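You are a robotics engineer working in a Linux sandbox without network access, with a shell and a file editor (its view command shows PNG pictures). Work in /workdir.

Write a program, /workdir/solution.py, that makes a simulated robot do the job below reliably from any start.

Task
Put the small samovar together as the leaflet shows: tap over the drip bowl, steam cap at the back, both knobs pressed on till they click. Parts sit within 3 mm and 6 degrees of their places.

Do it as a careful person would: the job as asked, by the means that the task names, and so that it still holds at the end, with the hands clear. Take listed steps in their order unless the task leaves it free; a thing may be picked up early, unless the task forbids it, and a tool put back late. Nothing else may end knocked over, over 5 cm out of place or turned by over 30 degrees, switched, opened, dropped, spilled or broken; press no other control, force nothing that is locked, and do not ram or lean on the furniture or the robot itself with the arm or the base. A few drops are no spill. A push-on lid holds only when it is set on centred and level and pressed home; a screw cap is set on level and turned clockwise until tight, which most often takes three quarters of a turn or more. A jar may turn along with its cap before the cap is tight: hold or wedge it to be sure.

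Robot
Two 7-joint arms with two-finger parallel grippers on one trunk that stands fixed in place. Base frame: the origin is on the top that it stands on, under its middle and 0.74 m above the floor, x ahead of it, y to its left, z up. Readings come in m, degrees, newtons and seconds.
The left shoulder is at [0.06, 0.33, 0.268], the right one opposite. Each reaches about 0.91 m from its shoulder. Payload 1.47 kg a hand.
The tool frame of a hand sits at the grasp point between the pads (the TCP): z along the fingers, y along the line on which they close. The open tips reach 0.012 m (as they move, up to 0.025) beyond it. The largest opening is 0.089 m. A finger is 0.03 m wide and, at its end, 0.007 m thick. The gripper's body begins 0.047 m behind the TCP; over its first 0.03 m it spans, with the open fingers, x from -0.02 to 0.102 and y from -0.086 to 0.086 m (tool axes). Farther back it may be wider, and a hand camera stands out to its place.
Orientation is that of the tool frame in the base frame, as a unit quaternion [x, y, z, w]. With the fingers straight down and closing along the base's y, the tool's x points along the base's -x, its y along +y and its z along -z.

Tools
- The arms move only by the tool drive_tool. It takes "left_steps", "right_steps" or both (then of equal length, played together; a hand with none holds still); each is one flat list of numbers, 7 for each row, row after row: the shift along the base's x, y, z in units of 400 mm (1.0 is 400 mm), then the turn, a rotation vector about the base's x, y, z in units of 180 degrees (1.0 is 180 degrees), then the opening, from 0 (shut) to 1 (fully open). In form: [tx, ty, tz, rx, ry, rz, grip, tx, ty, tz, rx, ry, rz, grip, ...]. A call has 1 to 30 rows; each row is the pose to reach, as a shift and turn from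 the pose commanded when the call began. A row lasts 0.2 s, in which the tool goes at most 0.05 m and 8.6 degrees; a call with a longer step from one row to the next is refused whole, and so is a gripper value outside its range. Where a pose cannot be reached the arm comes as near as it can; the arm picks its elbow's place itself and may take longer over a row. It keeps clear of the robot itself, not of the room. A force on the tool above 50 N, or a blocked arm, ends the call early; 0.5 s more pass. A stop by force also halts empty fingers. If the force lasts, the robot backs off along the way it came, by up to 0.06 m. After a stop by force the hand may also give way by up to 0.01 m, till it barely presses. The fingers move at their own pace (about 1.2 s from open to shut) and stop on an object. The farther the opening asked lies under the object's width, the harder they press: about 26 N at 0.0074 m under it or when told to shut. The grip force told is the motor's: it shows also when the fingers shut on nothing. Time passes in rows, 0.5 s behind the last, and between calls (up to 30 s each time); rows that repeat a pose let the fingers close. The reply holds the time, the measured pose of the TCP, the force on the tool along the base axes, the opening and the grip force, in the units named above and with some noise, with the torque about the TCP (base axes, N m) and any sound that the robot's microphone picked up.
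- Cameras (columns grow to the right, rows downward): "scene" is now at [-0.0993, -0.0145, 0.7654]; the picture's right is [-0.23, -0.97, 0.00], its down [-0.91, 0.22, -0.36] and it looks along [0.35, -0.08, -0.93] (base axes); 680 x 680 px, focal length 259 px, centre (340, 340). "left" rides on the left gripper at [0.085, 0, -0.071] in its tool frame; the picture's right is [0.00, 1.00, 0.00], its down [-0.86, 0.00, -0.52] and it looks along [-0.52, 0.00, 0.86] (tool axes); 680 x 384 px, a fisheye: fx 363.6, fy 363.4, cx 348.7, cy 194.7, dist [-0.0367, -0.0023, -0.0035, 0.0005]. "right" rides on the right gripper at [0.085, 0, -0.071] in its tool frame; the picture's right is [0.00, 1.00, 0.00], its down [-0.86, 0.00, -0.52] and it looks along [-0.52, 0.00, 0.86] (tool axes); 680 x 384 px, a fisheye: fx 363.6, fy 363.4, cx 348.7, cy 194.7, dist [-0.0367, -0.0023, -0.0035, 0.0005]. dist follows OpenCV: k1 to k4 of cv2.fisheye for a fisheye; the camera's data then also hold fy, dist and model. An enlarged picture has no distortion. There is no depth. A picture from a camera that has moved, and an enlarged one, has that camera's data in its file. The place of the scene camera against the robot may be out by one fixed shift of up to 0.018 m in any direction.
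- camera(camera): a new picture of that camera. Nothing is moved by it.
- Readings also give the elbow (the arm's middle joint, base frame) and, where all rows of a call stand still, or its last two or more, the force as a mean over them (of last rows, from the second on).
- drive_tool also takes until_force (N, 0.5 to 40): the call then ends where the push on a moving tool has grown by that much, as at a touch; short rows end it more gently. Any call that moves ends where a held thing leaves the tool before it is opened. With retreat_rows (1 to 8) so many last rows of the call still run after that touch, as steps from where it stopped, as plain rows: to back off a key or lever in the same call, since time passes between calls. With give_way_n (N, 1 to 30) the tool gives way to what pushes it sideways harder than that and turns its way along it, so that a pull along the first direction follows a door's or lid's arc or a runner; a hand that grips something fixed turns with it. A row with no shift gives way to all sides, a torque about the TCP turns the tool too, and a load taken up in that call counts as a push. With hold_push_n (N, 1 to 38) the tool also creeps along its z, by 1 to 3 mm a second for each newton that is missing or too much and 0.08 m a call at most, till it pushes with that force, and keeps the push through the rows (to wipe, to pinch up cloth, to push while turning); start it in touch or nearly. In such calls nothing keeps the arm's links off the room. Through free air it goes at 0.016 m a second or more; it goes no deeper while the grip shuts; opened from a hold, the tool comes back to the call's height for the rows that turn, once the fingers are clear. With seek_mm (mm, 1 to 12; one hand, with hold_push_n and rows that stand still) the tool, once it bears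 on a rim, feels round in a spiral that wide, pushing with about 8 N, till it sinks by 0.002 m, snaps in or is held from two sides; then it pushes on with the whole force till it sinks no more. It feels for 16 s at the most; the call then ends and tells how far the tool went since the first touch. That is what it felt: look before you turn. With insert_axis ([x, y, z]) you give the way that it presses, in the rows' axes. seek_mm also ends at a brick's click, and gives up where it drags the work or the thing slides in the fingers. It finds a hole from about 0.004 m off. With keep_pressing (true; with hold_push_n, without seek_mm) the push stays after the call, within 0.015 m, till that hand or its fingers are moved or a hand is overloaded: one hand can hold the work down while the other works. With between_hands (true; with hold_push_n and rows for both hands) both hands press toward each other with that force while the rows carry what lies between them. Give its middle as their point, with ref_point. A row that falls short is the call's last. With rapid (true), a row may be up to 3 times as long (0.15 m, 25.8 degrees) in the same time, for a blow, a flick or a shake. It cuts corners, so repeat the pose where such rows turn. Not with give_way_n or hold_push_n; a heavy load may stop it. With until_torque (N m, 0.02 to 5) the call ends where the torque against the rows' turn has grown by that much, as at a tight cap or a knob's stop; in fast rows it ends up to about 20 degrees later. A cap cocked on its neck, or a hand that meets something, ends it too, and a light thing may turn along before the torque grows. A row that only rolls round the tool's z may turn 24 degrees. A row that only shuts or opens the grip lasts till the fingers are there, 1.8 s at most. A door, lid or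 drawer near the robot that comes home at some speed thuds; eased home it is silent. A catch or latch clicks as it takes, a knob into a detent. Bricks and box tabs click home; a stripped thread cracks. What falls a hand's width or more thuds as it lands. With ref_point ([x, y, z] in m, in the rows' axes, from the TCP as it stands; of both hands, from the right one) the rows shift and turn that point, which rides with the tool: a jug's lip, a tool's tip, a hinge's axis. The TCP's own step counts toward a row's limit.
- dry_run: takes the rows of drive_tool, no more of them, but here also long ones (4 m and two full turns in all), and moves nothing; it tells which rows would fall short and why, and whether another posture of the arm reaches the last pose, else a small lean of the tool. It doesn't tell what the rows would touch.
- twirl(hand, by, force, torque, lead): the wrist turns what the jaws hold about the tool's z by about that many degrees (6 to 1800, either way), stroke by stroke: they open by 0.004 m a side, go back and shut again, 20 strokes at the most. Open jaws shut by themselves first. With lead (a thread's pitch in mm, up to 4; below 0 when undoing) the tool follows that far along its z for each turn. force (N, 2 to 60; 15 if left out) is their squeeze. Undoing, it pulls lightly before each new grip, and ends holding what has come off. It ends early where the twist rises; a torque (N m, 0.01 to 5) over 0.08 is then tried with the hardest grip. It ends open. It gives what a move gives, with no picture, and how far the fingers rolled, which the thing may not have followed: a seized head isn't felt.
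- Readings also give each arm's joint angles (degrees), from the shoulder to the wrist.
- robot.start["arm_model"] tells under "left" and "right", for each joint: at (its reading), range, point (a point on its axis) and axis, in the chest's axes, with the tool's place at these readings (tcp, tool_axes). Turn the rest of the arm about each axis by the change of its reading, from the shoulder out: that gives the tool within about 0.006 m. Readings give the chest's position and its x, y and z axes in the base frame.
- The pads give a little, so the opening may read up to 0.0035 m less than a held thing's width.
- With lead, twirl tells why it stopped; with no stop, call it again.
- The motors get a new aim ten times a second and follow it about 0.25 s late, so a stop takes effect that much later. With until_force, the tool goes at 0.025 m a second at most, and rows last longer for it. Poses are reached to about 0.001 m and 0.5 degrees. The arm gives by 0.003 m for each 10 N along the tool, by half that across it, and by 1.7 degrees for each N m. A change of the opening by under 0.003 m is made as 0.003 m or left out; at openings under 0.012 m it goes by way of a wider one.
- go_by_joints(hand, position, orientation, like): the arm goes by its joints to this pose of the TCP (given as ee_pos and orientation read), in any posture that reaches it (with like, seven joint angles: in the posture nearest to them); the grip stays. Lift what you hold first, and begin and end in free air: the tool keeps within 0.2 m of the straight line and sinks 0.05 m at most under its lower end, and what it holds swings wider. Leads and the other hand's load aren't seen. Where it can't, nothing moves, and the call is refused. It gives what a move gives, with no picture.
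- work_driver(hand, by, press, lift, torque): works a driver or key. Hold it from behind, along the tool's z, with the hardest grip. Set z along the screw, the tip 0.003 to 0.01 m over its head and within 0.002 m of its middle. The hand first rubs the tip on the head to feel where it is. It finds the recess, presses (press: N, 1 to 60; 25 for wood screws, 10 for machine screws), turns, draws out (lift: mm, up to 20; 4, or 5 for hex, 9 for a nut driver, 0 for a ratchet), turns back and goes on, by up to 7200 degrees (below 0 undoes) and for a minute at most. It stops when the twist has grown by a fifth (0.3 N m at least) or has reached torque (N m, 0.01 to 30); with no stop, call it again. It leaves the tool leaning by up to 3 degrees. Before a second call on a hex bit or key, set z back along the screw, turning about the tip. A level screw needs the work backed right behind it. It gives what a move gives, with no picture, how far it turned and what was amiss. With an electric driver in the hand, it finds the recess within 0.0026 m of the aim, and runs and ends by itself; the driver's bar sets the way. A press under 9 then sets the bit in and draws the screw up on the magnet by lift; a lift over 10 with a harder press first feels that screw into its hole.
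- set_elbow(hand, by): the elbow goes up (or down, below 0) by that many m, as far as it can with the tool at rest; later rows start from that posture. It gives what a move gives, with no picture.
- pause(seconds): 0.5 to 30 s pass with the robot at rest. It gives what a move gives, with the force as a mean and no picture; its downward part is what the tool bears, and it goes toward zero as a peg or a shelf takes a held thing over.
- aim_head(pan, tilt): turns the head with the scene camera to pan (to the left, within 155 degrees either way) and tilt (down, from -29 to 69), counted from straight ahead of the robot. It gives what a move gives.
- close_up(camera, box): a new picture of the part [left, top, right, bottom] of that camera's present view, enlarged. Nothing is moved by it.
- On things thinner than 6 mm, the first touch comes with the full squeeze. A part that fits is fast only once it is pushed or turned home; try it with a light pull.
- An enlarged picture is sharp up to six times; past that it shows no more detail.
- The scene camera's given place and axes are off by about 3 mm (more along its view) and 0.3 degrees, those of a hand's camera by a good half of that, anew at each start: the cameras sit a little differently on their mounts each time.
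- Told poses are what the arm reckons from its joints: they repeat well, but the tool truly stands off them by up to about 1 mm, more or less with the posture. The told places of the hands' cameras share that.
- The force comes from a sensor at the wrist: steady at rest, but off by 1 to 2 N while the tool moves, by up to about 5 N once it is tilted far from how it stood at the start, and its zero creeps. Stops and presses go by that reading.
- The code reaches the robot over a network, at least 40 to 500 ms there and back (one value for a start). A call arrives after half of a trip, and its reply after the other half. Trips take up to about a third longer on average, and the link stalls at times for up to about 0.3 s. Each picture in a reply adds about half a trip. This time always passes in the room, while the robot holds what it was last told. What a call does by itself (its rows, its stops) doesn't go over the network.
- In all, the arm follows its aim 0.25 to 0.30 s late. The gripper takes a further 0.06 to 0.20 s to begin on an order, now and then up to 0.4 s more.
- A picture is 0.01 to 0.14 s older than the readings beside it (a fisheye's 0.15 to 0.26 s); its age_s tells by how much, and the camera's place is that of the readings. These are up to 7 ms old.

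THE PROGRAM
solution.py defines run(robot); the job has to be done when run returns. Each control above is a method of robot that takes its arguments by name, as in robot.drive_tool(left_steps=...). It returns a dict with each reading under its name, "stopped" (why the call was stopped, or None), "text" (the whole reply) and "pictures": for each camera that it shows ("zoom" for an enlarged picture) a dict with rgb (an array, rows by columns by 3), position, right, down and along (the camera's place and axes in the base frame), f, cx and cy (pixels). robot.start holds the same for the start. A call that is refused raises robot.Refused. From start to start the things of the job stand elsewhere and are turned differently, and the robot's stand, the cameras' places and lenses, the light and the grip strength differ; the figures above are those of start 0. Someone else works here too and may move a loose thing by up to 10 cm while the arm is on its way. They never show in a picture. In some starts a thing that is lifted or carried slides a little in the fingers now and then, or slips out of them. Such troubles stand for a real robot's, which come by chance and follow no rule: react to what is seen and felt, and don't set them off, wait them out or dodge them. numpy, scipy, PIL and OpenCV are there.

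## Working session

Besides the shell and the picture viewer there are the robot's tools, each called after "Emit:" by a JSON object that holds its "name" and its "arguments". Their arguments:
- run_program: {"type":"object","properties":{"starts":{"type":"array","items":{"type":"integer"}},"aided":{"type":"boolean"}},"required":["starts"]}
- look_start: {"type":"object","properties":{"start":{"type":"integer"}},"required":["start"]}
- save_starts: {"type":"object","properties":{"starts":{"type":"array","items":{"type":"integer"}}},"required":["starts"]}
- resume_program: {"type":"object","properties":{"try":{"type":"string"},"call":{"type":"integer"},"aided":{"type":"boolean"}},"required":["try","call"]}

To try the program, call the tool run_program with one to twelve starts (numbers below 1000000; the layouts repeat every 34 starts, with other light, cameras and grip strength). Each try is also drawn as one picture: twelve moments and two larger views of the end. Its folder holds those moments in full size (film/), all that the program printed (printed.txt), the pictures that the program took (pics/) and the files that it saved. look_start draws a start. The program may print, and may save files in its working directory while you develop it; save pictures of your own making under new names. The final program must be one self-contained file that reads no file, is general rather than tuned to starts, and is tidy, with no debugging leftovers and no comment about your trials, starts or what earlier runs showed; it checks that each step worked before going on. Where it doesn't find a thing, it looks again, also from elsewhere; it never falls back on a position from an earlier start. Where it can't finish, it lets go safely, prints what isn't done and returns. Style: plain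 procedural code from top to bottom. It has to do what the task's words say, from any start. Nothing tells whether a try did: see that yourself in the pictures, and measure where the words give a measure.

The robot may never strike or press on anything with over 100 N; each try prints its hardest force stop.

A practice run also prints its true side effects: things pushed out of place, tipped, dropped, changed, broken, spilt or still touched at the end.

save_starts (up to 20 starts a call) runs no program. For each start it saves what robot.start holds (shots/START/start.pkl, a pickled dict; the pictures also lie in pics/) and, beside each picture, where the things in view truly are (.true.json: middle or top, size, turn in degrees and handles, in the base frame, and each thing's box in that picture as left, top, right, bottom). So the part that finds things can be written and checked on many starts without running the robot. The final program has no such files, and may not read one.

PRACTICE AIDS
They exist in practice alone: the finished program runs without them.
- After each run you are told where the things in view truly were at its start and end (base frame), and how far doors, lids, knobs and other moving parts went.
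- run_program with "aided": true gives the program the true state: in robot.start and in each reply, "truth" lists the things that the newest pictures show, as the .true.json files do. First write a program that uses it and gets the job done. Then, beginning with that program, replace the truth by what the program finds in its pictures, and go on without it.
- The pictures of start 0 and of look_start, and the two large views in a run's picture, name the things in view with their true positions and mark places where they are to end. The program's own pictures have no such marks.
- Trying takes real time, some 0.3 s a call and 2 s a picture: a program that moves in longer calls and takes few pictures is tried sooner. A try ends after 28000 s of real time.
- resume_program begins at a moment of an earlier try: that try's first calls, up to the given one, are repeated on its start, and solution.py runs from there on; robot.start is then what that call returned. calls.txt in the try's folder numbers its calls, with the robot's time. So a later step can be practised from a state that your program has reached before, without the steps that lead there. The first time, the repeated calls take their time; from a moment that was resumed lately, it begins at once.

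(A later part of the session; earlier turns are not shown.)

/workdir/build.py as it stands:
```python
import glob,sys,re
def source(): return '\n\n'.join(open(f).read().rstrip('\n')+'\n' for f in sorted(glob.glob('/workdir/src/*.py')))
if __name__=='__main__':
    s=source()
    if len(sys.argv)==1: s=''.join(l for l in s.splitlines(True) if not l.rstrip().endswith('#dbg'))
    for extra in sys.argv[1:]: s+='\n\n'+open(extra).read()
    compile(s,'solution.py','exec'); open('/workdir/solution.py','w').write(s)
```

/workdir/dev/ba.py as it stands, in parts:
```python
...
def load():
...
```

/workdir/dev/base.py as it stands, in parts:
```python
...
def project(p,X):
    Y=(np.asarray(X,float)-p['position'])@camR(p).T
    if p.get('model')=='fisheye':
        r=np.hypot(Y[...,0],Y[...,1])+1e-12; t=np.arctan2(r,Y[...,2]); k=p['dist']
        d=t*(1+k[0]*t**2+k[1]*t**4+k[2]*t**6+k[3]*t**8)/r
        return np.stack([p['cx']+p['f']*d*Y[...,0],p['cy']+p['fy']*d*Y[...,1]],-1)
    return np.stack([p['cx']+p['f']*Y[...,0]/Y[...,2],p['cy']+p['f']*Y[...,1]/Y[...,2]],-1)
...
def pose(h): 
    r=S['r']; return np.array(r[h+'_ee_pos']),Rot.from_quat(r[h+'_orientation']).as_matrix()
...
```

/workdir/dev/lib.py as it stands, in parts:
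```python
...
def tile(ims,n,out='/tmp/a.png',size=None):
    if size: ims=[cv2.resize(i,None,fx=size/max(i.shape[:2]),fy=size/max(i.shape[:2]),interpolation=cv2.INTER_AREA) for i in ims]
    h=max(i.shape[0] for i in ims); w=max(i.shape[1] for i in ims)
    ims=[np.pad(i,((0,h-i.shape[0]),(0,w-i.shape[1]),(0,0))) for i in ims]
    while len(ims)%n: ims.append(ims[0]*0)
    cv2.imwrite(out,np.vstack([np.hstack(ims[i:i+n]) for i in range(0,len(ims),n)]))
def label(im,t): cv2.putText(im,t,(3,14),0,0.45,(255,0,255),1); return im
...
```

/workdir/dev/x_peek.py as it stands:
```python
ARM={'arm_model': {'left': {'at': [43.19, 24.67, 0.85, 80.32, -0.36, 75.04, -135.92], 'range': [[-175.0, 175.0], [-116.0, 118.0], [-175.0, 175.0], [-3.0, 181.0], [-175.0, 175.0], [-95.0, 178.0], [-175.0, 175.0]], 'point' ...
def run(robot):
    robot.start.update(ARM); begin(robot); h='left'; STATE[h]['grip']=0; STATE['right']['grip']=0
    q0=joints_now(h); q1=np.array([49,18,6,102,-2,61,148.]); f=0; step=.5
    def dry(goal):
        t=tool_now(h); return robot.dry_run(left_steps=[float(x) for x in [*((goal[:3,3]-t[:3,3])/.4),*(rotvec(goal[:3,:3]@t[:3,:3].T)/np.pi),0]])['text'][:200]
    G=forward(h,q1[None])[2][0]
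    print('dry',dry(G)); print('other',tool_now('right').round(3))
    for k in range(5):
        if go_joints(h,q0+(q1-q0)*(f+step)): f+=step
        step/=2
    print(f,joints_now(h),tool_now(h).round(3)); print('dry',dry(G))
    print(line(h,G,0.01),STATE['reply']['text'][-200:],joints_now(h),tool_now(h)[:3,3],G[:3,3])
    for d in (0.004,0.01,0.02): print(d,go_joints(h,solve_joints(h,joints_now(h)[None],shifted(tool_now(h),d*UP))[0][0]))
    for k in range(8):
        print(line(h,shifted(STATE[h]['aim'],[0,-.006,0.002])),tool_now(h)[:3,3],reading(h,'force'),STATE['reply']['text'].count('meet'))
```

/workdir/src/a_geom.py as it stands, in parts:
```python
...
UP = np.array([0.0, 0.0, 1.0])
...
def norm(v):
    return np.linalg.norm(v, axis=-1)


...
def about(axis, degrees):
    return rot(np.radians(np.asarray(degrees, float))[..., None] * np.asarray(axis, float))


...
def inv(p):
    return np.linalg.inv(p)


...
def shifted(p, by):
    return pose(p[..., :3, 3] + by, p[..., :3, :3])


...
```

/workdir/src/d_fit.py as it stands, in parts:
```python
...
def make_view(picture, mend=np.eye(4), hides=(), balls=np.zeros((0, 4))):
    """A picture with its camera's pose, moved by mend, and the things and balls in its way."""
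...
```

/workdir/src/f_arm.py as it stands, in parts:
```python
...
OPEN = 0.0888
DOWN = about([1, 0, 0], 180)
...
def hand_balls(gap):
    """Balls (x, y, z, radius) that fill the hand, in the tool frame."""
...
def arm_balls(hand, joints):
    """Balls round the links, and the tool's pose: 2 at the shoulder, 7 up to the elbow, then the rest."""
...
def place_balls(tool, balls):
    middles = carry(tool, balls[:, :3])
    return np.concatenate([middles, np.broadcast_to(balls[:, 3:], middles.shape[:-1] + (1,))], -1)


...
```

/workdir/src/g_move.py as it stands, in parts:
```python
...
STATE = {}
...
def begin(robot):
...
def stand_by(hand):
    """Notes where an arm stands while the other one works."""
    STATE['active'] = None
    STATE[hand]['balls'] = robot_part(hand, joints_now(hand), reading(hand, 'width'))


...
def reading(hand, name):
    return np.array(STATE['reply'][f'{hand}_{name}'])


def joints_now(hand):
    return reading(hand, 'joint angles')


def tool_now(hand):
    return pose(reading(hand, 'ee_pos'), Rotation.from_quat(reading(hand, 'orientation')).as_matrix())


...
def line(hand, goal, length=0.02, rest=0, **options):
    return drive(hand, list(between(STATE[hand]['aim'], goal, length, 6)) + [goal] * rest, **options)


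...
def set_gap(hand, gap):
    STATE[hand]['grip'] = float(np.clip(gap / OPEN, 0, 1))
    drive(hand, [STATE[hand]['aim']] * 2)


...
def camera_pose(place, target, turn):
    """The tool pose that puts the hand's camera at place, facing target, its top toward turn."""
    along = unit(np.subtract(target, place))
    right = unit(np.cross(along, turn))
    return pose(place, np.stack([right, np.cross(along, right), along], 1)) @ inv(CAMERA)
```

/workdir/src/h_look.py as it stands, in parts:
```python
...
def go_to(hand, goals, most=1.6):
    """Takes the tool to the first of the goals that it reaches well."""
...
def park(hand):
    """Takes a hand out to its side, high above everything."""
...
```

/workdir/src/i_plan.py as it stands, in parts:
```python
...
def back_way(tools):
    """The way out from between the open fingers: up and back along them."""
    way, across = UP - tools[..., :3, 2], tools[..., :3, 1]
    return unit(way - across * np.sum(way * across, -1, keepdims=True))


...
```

```bash
cd /workdir; grep -A16 "^7[0-9][0-9] inspect knob" runs/025_start5/log.txt | head -24 | cut -c1-200; echo; awk '$1>=800 && $1<=870' runs/025_start6/log.txt | cut -c1-200; ls runs/025_start5 | grep pick_knob | head -4; ls runs/025_start6 | grep pick_knob; sed -n '/knob/,+3p' src/c_parts.py | head -20
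```

```text
726 inspect knob 2 0.82 0.85 [0.2847 -0.2215 0.0196 t93.2 y-5.6]
726 plan knob right 6.27 False 78.19 15.00 [0.37 0.16 0.03] None
726 path right 4 [-100 43 55 150 19.00 65 -149]
755 before grasp 0.80 [-0.06 0.27 -0.04]
758 TROUBLE the fingers met something beside the knob
760 path right 4 [-8.00 -44 36 169 31 53 -30]
780 inspect knob 2 0.82 0.85 [0.2846 -0.2217 0.0195 t93.2 y-5.6]
780 plan knob right 6.45 False 78.18 15.00 [0.39 0.15 0.03] None
800 before grasp 0.78 [-0.02 0.35 -0.05]
804 TROUBLE the fingers met something beside the knob
817 inspect knob 2 0.83 0.86 [0.2845 -0.2216 0.0194 t93.1 y-5.7]
817 plan knob right 6.60 False 78.12 15.00 [0.39 0.15 0.03] None
817 path right 4 [39 72 -71 140 70 139 156]
836 before grasp 0.83 [0.23 0.57 -0.00]
839 TROUBLE the fingers met something beside the knob
841 path right 3 [82 -70 -63 165 -59 77 39]
853 inspect knob 2 0.82 0.85 [0.2848 -0.2216 0.0197 t93.1 y-5.6]
853 plan knob right 6.12 False 78.07 15.00 [0.39 0.16 0.03] None
853 path right 5 [-113 60 61 151 -0.00 62 -132]
881 before grasp 0.79 [-0.10 0.13 -0.06]
884 TROUBLE the fingers met something beside the knob
885 path right 4 [-7.00 -43 35 169 30 52 -29]
902 inspect knob 2 0.82 0.86 [0.2846 -0.2215 0.0194 t93.2 y-5.5]

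804 inspect knob 2 0.84 0.85 [0.2814 -0.4355 0.0201 t93.5 y14.1]
804 plan knob right 6.31 False 78.46 15.00 [0.25 0.01 0.04] None
804 path right 10 [159 87 -52 163 42 65 101]
859 before grasp 0.77 [-0.09 0.47 -0.08]
865 TROUBLE the fingers met something beside the knob
866 path right 7 [40 -81 -64 166 -63 88 57]
v054_pick_knob.jpg
v058_pick_knob.jpg
v066_pick_knob.jpg
v069_pick_knob.jpg
v060_pick_knob.jpg
v071_pick_knob.jpg
v074_pick_knob.jpg
v079_pick_knob.jpg
    'knob': [
        lathe(BLACK, [(0, 11), (3.2, 11), (3.2, 0.8), (4, 0), (6.95, 0), (7.4, 9.9), (9.55, 13.55),
                      (9, 22.4), (5, 24.8), (0, 25)])],
    'crown': [
```

```bash
cd /workdir; awk '$2>750 && $2<761' runs/025_start5/calls.txt; awk '$2>855 && $2<867' runs/025_start6/calls.txt; cat dev/vs.py; python - <<'EOF'
import cv2,numpy as np
ims=[cv2.imread(f'/workdir/runs/025_start{s}/{n}') for s,n in((5,'v054_pick_knob.jpg'),(5,'v066_pick_knob.jpg'),(6,'v060_pick_knob.jpg'))]
h=max(i.shape[0] for i in ims); cv2.imwrite('/tmp/a.png',np.hstack([np.pad(i,((0,h-i.shape[0]),(0,0),(0,0))) for i in ims]))
EOF
```

```text
517 750.5 s go_by_joints
518 752.0 s go_by_joints
519 752.8 s drive_tool
520 754.9 s drive_tool
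521 755.0 s camera
522 755.2 s close_up
523 756.7 s drive_tool
524 758.0 s drive_tool
525 759.6 s drive_tool
440 855.2 s go_by_joints
441 856.6 s go_by_joints
442 857.8 s drive_tool
443 859.3 s drive_tool
444 859.7 s camera
445 860.4 s close_up
446 862.3 s drive_tool
447 864.7 s drive_tool
448 866.4 s drive_tool
import sys,glob,cv2,numpy as np,os
run=sorted(glob.glob(f'/workdir/runs/*{sys.argv[1]}'))[-1]; fs=sorted(glob.glob(run+'/v[0-9]*.jpg')); sel=[]
for a in sys.argv[2:]:
    if a[0].isdigit():
        lo,_,hi=a.partition('-'); sel+=[f for f in fs if int(lo)<=int(os.path.basename(f)[1:4])<=int(hi or lo)]
    else: sel+=[f for f in fs if a in os.path.basename(f)]
ims=[cv2.imread(f) for f in sel or fs][:20]; n=3 if len(ims)<=6 else 4 if len(ims)<=16 else 5; S=480 if n==3 else 360 if n==4 else 300
ims=[cv2.resize(i,None,fx=S/480,fy=S/480,interpolation=cv2.INTER_AREA) for i in ims]; h=max(i.shape[0] for i in ims)
ims=[np.pad(i,((0,h-i.shape[0]),(0,S-i.shape[1]),(0,0))) for i in ims]; n=min(n,len(ims))
while len(ims)%n: ims.append(ims[0]*0)
cv2.imwrite('/tmp/a.png',np.vstack([np.hstack(ims[i:i+n]) for i in range(0,len(ims),n)]))
```

View /tmp/a.png

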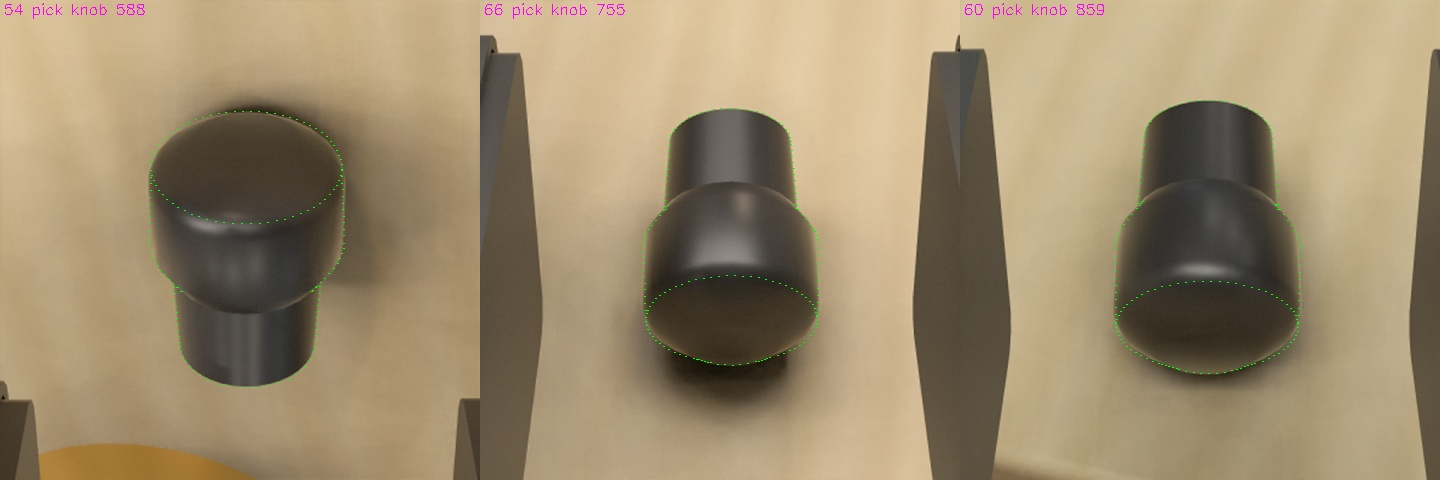

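```bash
cd /workdir; python - <<'EOF'
import pickle
s=pickle.load(open('/workdir/shots/5/start.pkl','rb'))
open('/workdir/dev/x_peek.py','w').write('ARM='+repr({k:s[k] for k in('arm_model','chest axes','chest position')})+'''
def run(robot):
    np.set_printoptions(precision=4,suppress=True)
    robot.start.update(ARM); begin(robot); h='right'; STATE[h]['grip']=.027/OPEN
    T=tool_now(h); print(T); f0=reading(h,'force'); t0=reading(h,'wrist_torque'); way=back_way(T)
    for k in range(12):
        why=line(h,shifted(T,-way*0.002*(k+1)),rest=2); N=tool_now(h); f=reading(h,'force')-f0; t=reading(h,'wrist_torque')-t0
        print(k,why,N[:3,3],f,t,'r',(np.cross(f,t)/max(f@f,1)@N[:3,:3]).round(3))
        if norm(f)>12: break
    B=place_balls(tool_now(h),hand_balls(.027)); i=np.argsort(B[:,2]-B[:,3])[:4]; print((B[i,2]-B[i,3]),hand_balls(.027)[i])
    L=arm_balls(h,joints_now(h)[None])[0][0]; print((L[:,2]-L[:,3]).round(3)[-7:])
''')
EOF
python build.py dev/x_dbg.py dev/x_peek.py
```

```text
(no output)
```

Emit:
{"name": "resume_program", "arguments": {"try": "025_start5", "call": 523}}

```text
start 5: the program ran to its end; ended at 767 s after 6 calls; force stops 0; side effects: sam board is still touched; picture: runs/027_start5/film.png
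truly, at the start (base frame, m): samovar foot middle [0.25, 0.029, 0.03], turned 111.0 degrees; samovar tank middle [0.444, 0.427, 0.089], turned 90.0 degrees; drip bowl middle [0.176, 0.47, 0.024], turned -72.0 degrees; fire grate middle [0.259, 0.322, 0.026], turned -11.0 degrees; tap plug middle [0.466, -0.357, 0.027], turned 25.0 degrees; samovar cover middle [0.383, -0.207, 0.024], turned 171.0 degrees; steam cap middle [0.418, -0.392, 0.021], turned 170.0 degrees; samovar crown middle [0.23, -0.24, 0.029], turned 170.0 degrees; flue damper middle [0.184, -0.392, 0.029], turned 63.0 degrees; cover knob middle [0.259, -0.176, 0.019], turned 76.0 degrees; cover knob middle [0.289, -0.234, 0.019], turned -84.0 degrees; samovar leaflet middle [0.584, 0.068, 0.133], turned -90.0 degrees; samovar parts board middle [0.31, -0.275, 0.015], turned -90.0 degrees
truly, at the end (base frame, m): samovar foot middle [0.25, 0.029, 0.03], turned 111.0 degrees; samovar tank middle [0.245, 0.028, 0.128], turned 110.0 degrees; drip bowl middle [0.313, 0.052, 0.022], turned 124.0 degrees; fire grate middle [0.223, 0.019, 0.053], turned 56.0 degrees; tap plug middle [0.301, 0.049, 0.111], turned -69.0 degrees; samovar cover middle [0.222, 0.02, 0.168], turned 111.0 degrees; steam cap middle [0.182, 0.005, 0.177], turned -95.0 degrees; samovar crown middle [0.23, -0.24, 0.029], turned 169.0 degrees; flue damper middle [0.184, -0.392, 0.029], turned 63.0 degrees; cover knob middle [0.207, 0.06, 0.178], turned 83.0 degrees; cover knob middle [0.286, -0.234, 0.018], turned -163.0 degrees; samovar parts board middle [0.31, -0.275, 0.015], turned -90.0 degrees; samovar leaflet middle [0.584, 0.068, 0.133], turned -90.0 degrees
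[[-0.0676  0.9924 -0.1026  0.2885]
 [ 0.1966  0.114   0.9738 -0.2675]
 [ 0.9782  0.0457 -0.2028  0.0495]
 [ 0.      0.      0.      1.    ]]
0 None [ 0.2892 -0.2665  0.0482] [ 0.1 -0.1  0. ] [0.   0.   0.02] r [-0.    -0.002 -0.002]
1 None [ 0.2893 -0.2654  0.0462] [0.4 0.4 1.9] [-0.16  0.    0.02] r [-0.    -0.006 -0.081]
2 None [ 0.2896 -0.2653  0.0455] [ 0.2 -0.7  3.8] [-0.39  0.03  0.03] r [-0.038 -0.021 -0.092]
3 None [ 0.2893 -0.2646  0.0444] [ 0.8 -2.5  7.9] [-0.84  0.02  0.04] r [-0.05  -0.016 -0.086]
4 None [ 0.2896 -0.2641  0.043 ] [ 0.2 -4.1 11.2] [-1.2   0.06 -0.03] r [-0.055 -0.016 -0.082]
5 None [ 0.2897 -0.2637  0.042 ] [-0.3 -5.9 14. ] [-1.51  0.1  -0.03] r [-0.059 -0.017 -0.078]
[0.0206 0.0219 0.022  0.0233] [[-0.012  -0.017   0.0217  0.0037]
 [-0.012   0.017   0.0217  0.0037]
 [-0.012  -0.017   0.0163  0.0037]
 [-0.012   0.017   0.0163  0.0037]]
[0.194 0.145 0.088 0.123 0.083 0.056 0.05 ]
```

```bash
cd /workdir; sed -n '/board/,+3p' src/c_parts.py; grep -n "leaflet" -A3 src/c_parts.py | head; ls runs/025_start5/pics | head -30 | tr '\n' ' '; python - <<'EOF'
import cv2,glob,numpy as np
f=sorted(glob.glob('/workdir/runs/025_start5/pics/*right*.png'))[:5]; print(f)
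ims=[cv2.imread(x) for x in f[1:5]]
ims=[cv2.resize(i,(680,384)) for i in ims]
cv2.imwrite('/tmp/a.png',np.vstack([np.hstack(ims[:2]),np.hstack(ims[2:4])]))
EOF
```

```text
    'tank board': [
        box(BOARD, (-130, 130), (-150, 150), (0, 9)),
        lathe(BOARD, [(35, 9), (35, 22), (28, 22), (28, 9)], (0, 65, 0))],
    'parts board': [
             'tank board': 4.0, 'parts board': 4.0, 'leaflet': 7.0}
SHAPES = {kind: make_shape(pieces, EDGE_STEP.get(kind, 0.8), 7.0 if kind == 'leaflet' else 2.5)
          for kind, pieces in PIECES.items()}
59:    'leaflet': [
60-        block(PAPER, [(x, y + d, z) for x in (-210, 210) for d in (0, 4)
61-                      for y, z in ((-96.5, 0), (28, 265))]),
62-        box(PAPER, (-210, 210), (-94, 96.5), (0, 3))],
--
69:             'tank board': 4.0, 'parts board': 4.0, 'leaflet': 7.0}
70:SHAPES = {kind: make_shape(pieces, EDGE_STEP.get(kind, 0.8), 7.0 if kind == 'leaflet' else 2.5)
71-          for kind, pieces in PIECES.items()}
000_left.json 000_left.png 000_right.json 000_right.png 000_scene.json 000_scene.png 017_zoom.json 017_zoom.png 019_right.json 019_right.png 024_right.json 024_right.png 027_right.json 027_right.png 031_right.json 031_right.png 041_zoom.json 041_zoom.png 043_left.json 043_left.png 048_left.json 048_left.png 051_left.json 051_left.png 055_left.json 055_left.png 060_zoom.json 060_zoom.png 066_zoom.json 066_zoom.png ['/workdir/runs/025_start5/pics/000_right.png', '/workdir/runs/025_start5/pics/019_right.png', '/workdir/runs/025_start5/pics/024_right.png', '/workdir/runs/025_start5/pics/027_right.png', '/workdir/runs/025_start5/pics/031_right.png']
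```

View /tmp/a.png

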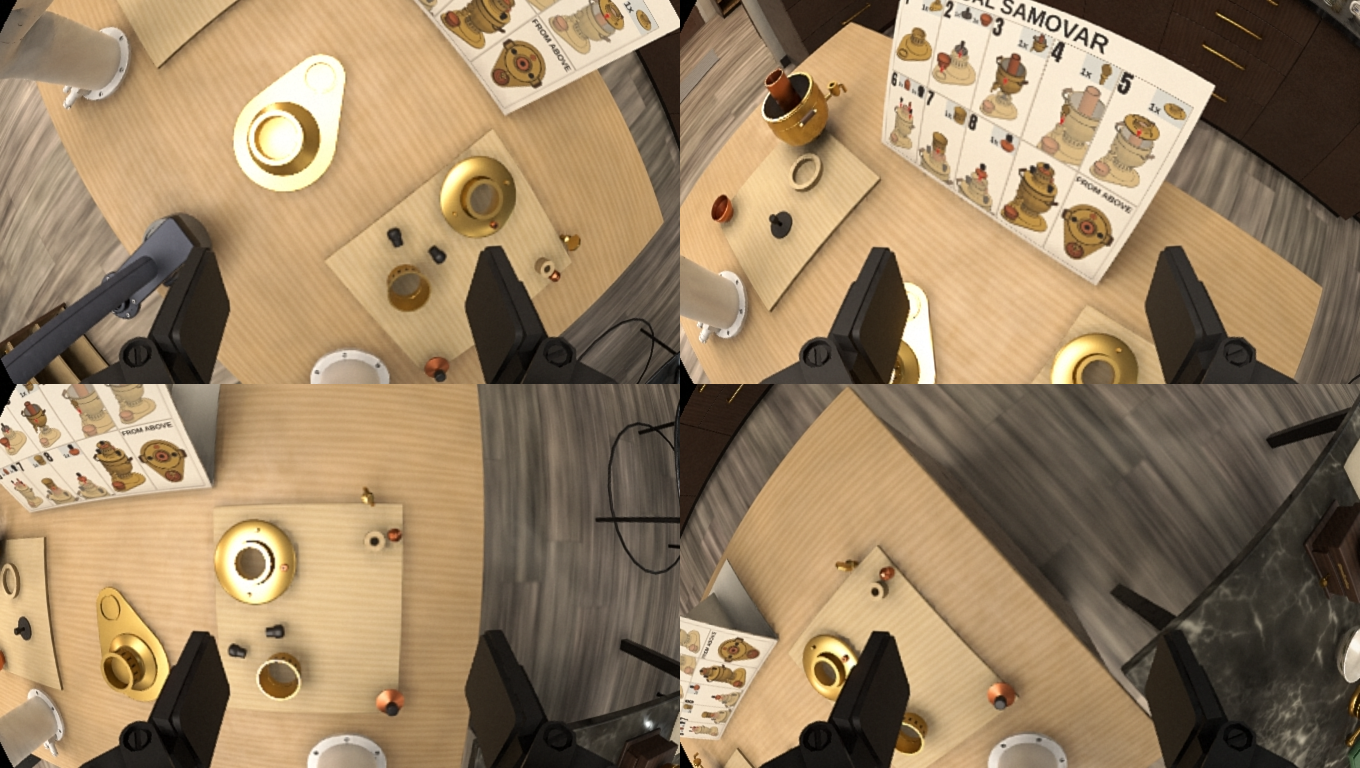

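```bash
cd /workdir; cat > dev/x_peek.py <<'EOF'
def run(robot):
    begin(robot); park('right'); park('left')
    print(go_to('right',[camera_pose([0.3,-0.25,0.47],[0.3,0.1,0.47],t) for t in(UP,[1,0,0],-UP)],9)); stand_by('right')
    STATE['active']='left'; set_gap('left',.03); V=[]
    for yaw in (0,180,90,270):
        if not go_to('left',[pose([0.3,0.1,0.36],about(UP,yaw)@DOWN)],9): continue
        T=tool_now('left'); pic=robot.close_up(camera='right',box=[180,10,520,374])['pictures']['zoom']; view=make_view(pic,np.eye(4),[],np.zeros((0,4)))
        V.append((pic,T,joints_now('left'),reading('left','width')))
    pickle.dump((V,robot.start['arm_model']),open('hand.pkl','wb'))
EOF
python build.py dev/x_dbg.py dev/x_peek.py
```

```text
(no output)
```

Emit:
{"name": "run_program", "arguments": {"starts": [0]}}

```text
start 0: the program ran to its end; ended at 63 s after 42 calls; force stops 0; side effects: none; picture: runs/028_start0/film.png
truly, at the start (base frame, m): samovar foot middle [0.243, -0.113, 0.03], turned 106.0 degrees; samovar tank middle [0.416, 0.191, 0.089], turned 27.0 degrees; drip bowl middle [0.156, 0.25, 0.024], turned 16.0 degrees; fire grate middle [0.144, 0.141, 0.024], turned -143.0 degrees; tap plug middle [0.352, -0.614, 0.027], turned 50.0 degrees; samovar cover middle [0.396, -0.395, 0.024], turned 18.0 degrees; steam cap middle [0.227, -0.571, 0.021], turned 135.0 degrees; samovar crown middle [0.202, -0.415, 0.029], turned -90.0 degrees; flue damper middle [0.166, -0.515, 0.029], turned 17.0 degrees; cover knob middle [0.222, -0.329, 0.013], turned 33.0 degrees; cover knob middle [0.269, -0.411, 0.019], turned 154.0 degrees; samovar leaflet middle [0.581, -0.151, 0.133], turned -89.0 degrees; samovar tank board middle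 [0.303, 0.145, 0.011], turned -91.0 degrees
truly, at the end (base frame, m): samovar foot middle [0.243, -0.113, 0.03], turned 106.0 degrees; samovar tank middle [0.416, 0.191, 0.089], turned 27.0 degrees; drip bowl middle [0.156, 0.25, 0.024], turned 16.0 degrees; fire grate middle [0.144, 0.141, 0.024], turned -143.0 degrees; tap plug middle [0.352, -0.614, 0.027], turned 50.0 degrees; samovar cover middle [0.396, -0.395, 0.024], turned 18.0 degrees; steam cap middle [0.227, -0.571, 0.021], turned 135.0 degrees; samovar crown middle [0.202, -0.415, 0.029], turned -90.0 degrees; flue damper middle [0.166, -0.515, 0.029], turned 17.0 degrees; cover knob middle [0.222, -0.329, 0.013], turned 33.0 degrees; cover knob middle [0.269, -0.411, 0.019], turned 154.0 degrees; samovar tank board middle [0.303, 0.145, 0.011], turned -91.0 degrees; samovar leaflet middle [0.581, -0.151, 0.133], turned -89.0 degrees
True
```

```bash
cd /workdir/dev; cat > hv.py <<'EOF'
from gaps import *
V,_=pickle.load(open(sorted(_g.glob('/workdir/runs/*/hand.pkl'))[-1],'rb')) if 0 else pickle.load(open(sorted(__import__('glob').glob('/workdir/runs/*/hand.pkl'))[-1],'rb')); ims=[]
for pic,T,q,w in V:
    view=make_view(pic,np.eye(4),[],np.zeros((0,4))); eye=view['camera'][:3,3]
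    # resample on the plane through the tool axis facing the camera
    ax=0 if abs(T[0,0])>.7 else 1; u=np.arange(-130,131)/1000; v=np.arange(-330,35)/1000; S=2
    U,W=np.meshgrid(np.linspace(u[0],u[-1],len(u)*S),np.linspace(v[0],v[-1],len(v)*S))
    P=T[:3,3]+U[...,None]*T[:3,ax]+W[...,None]*T[:3,2]; px=project(view,P).astype(np.float32)
    im=cv2.remap((255*(pic['rgb'][:,:,::-1]/255.)**.6).astype(np.uint8),px[...,0],px[...,1],cv2.INTER_LINEAR); im=np.ascontiguousarray(im)
    B=np.vstack([hand_balls(w),place_balls(inv(T),arm_balls('left',q[None])[0][0,-5:])])
    for b in B[B[:,3]>.0095]: cv2.circle(im,(int((b[ax]+.13)*1000*S),int((b[2]+.33)*1000*S)),int(b[3]*1000*S),(0,255,0),1)
    for z in range(-300,1,50): cv2.putText(im,str(z),(0,(z+330)*S),0,.4,(255,0,255))
    ims.append(label(im,'xy'[ax]))
tile(ims[:3],3)
EOF
python hv.py
```

```text
(no output)
```

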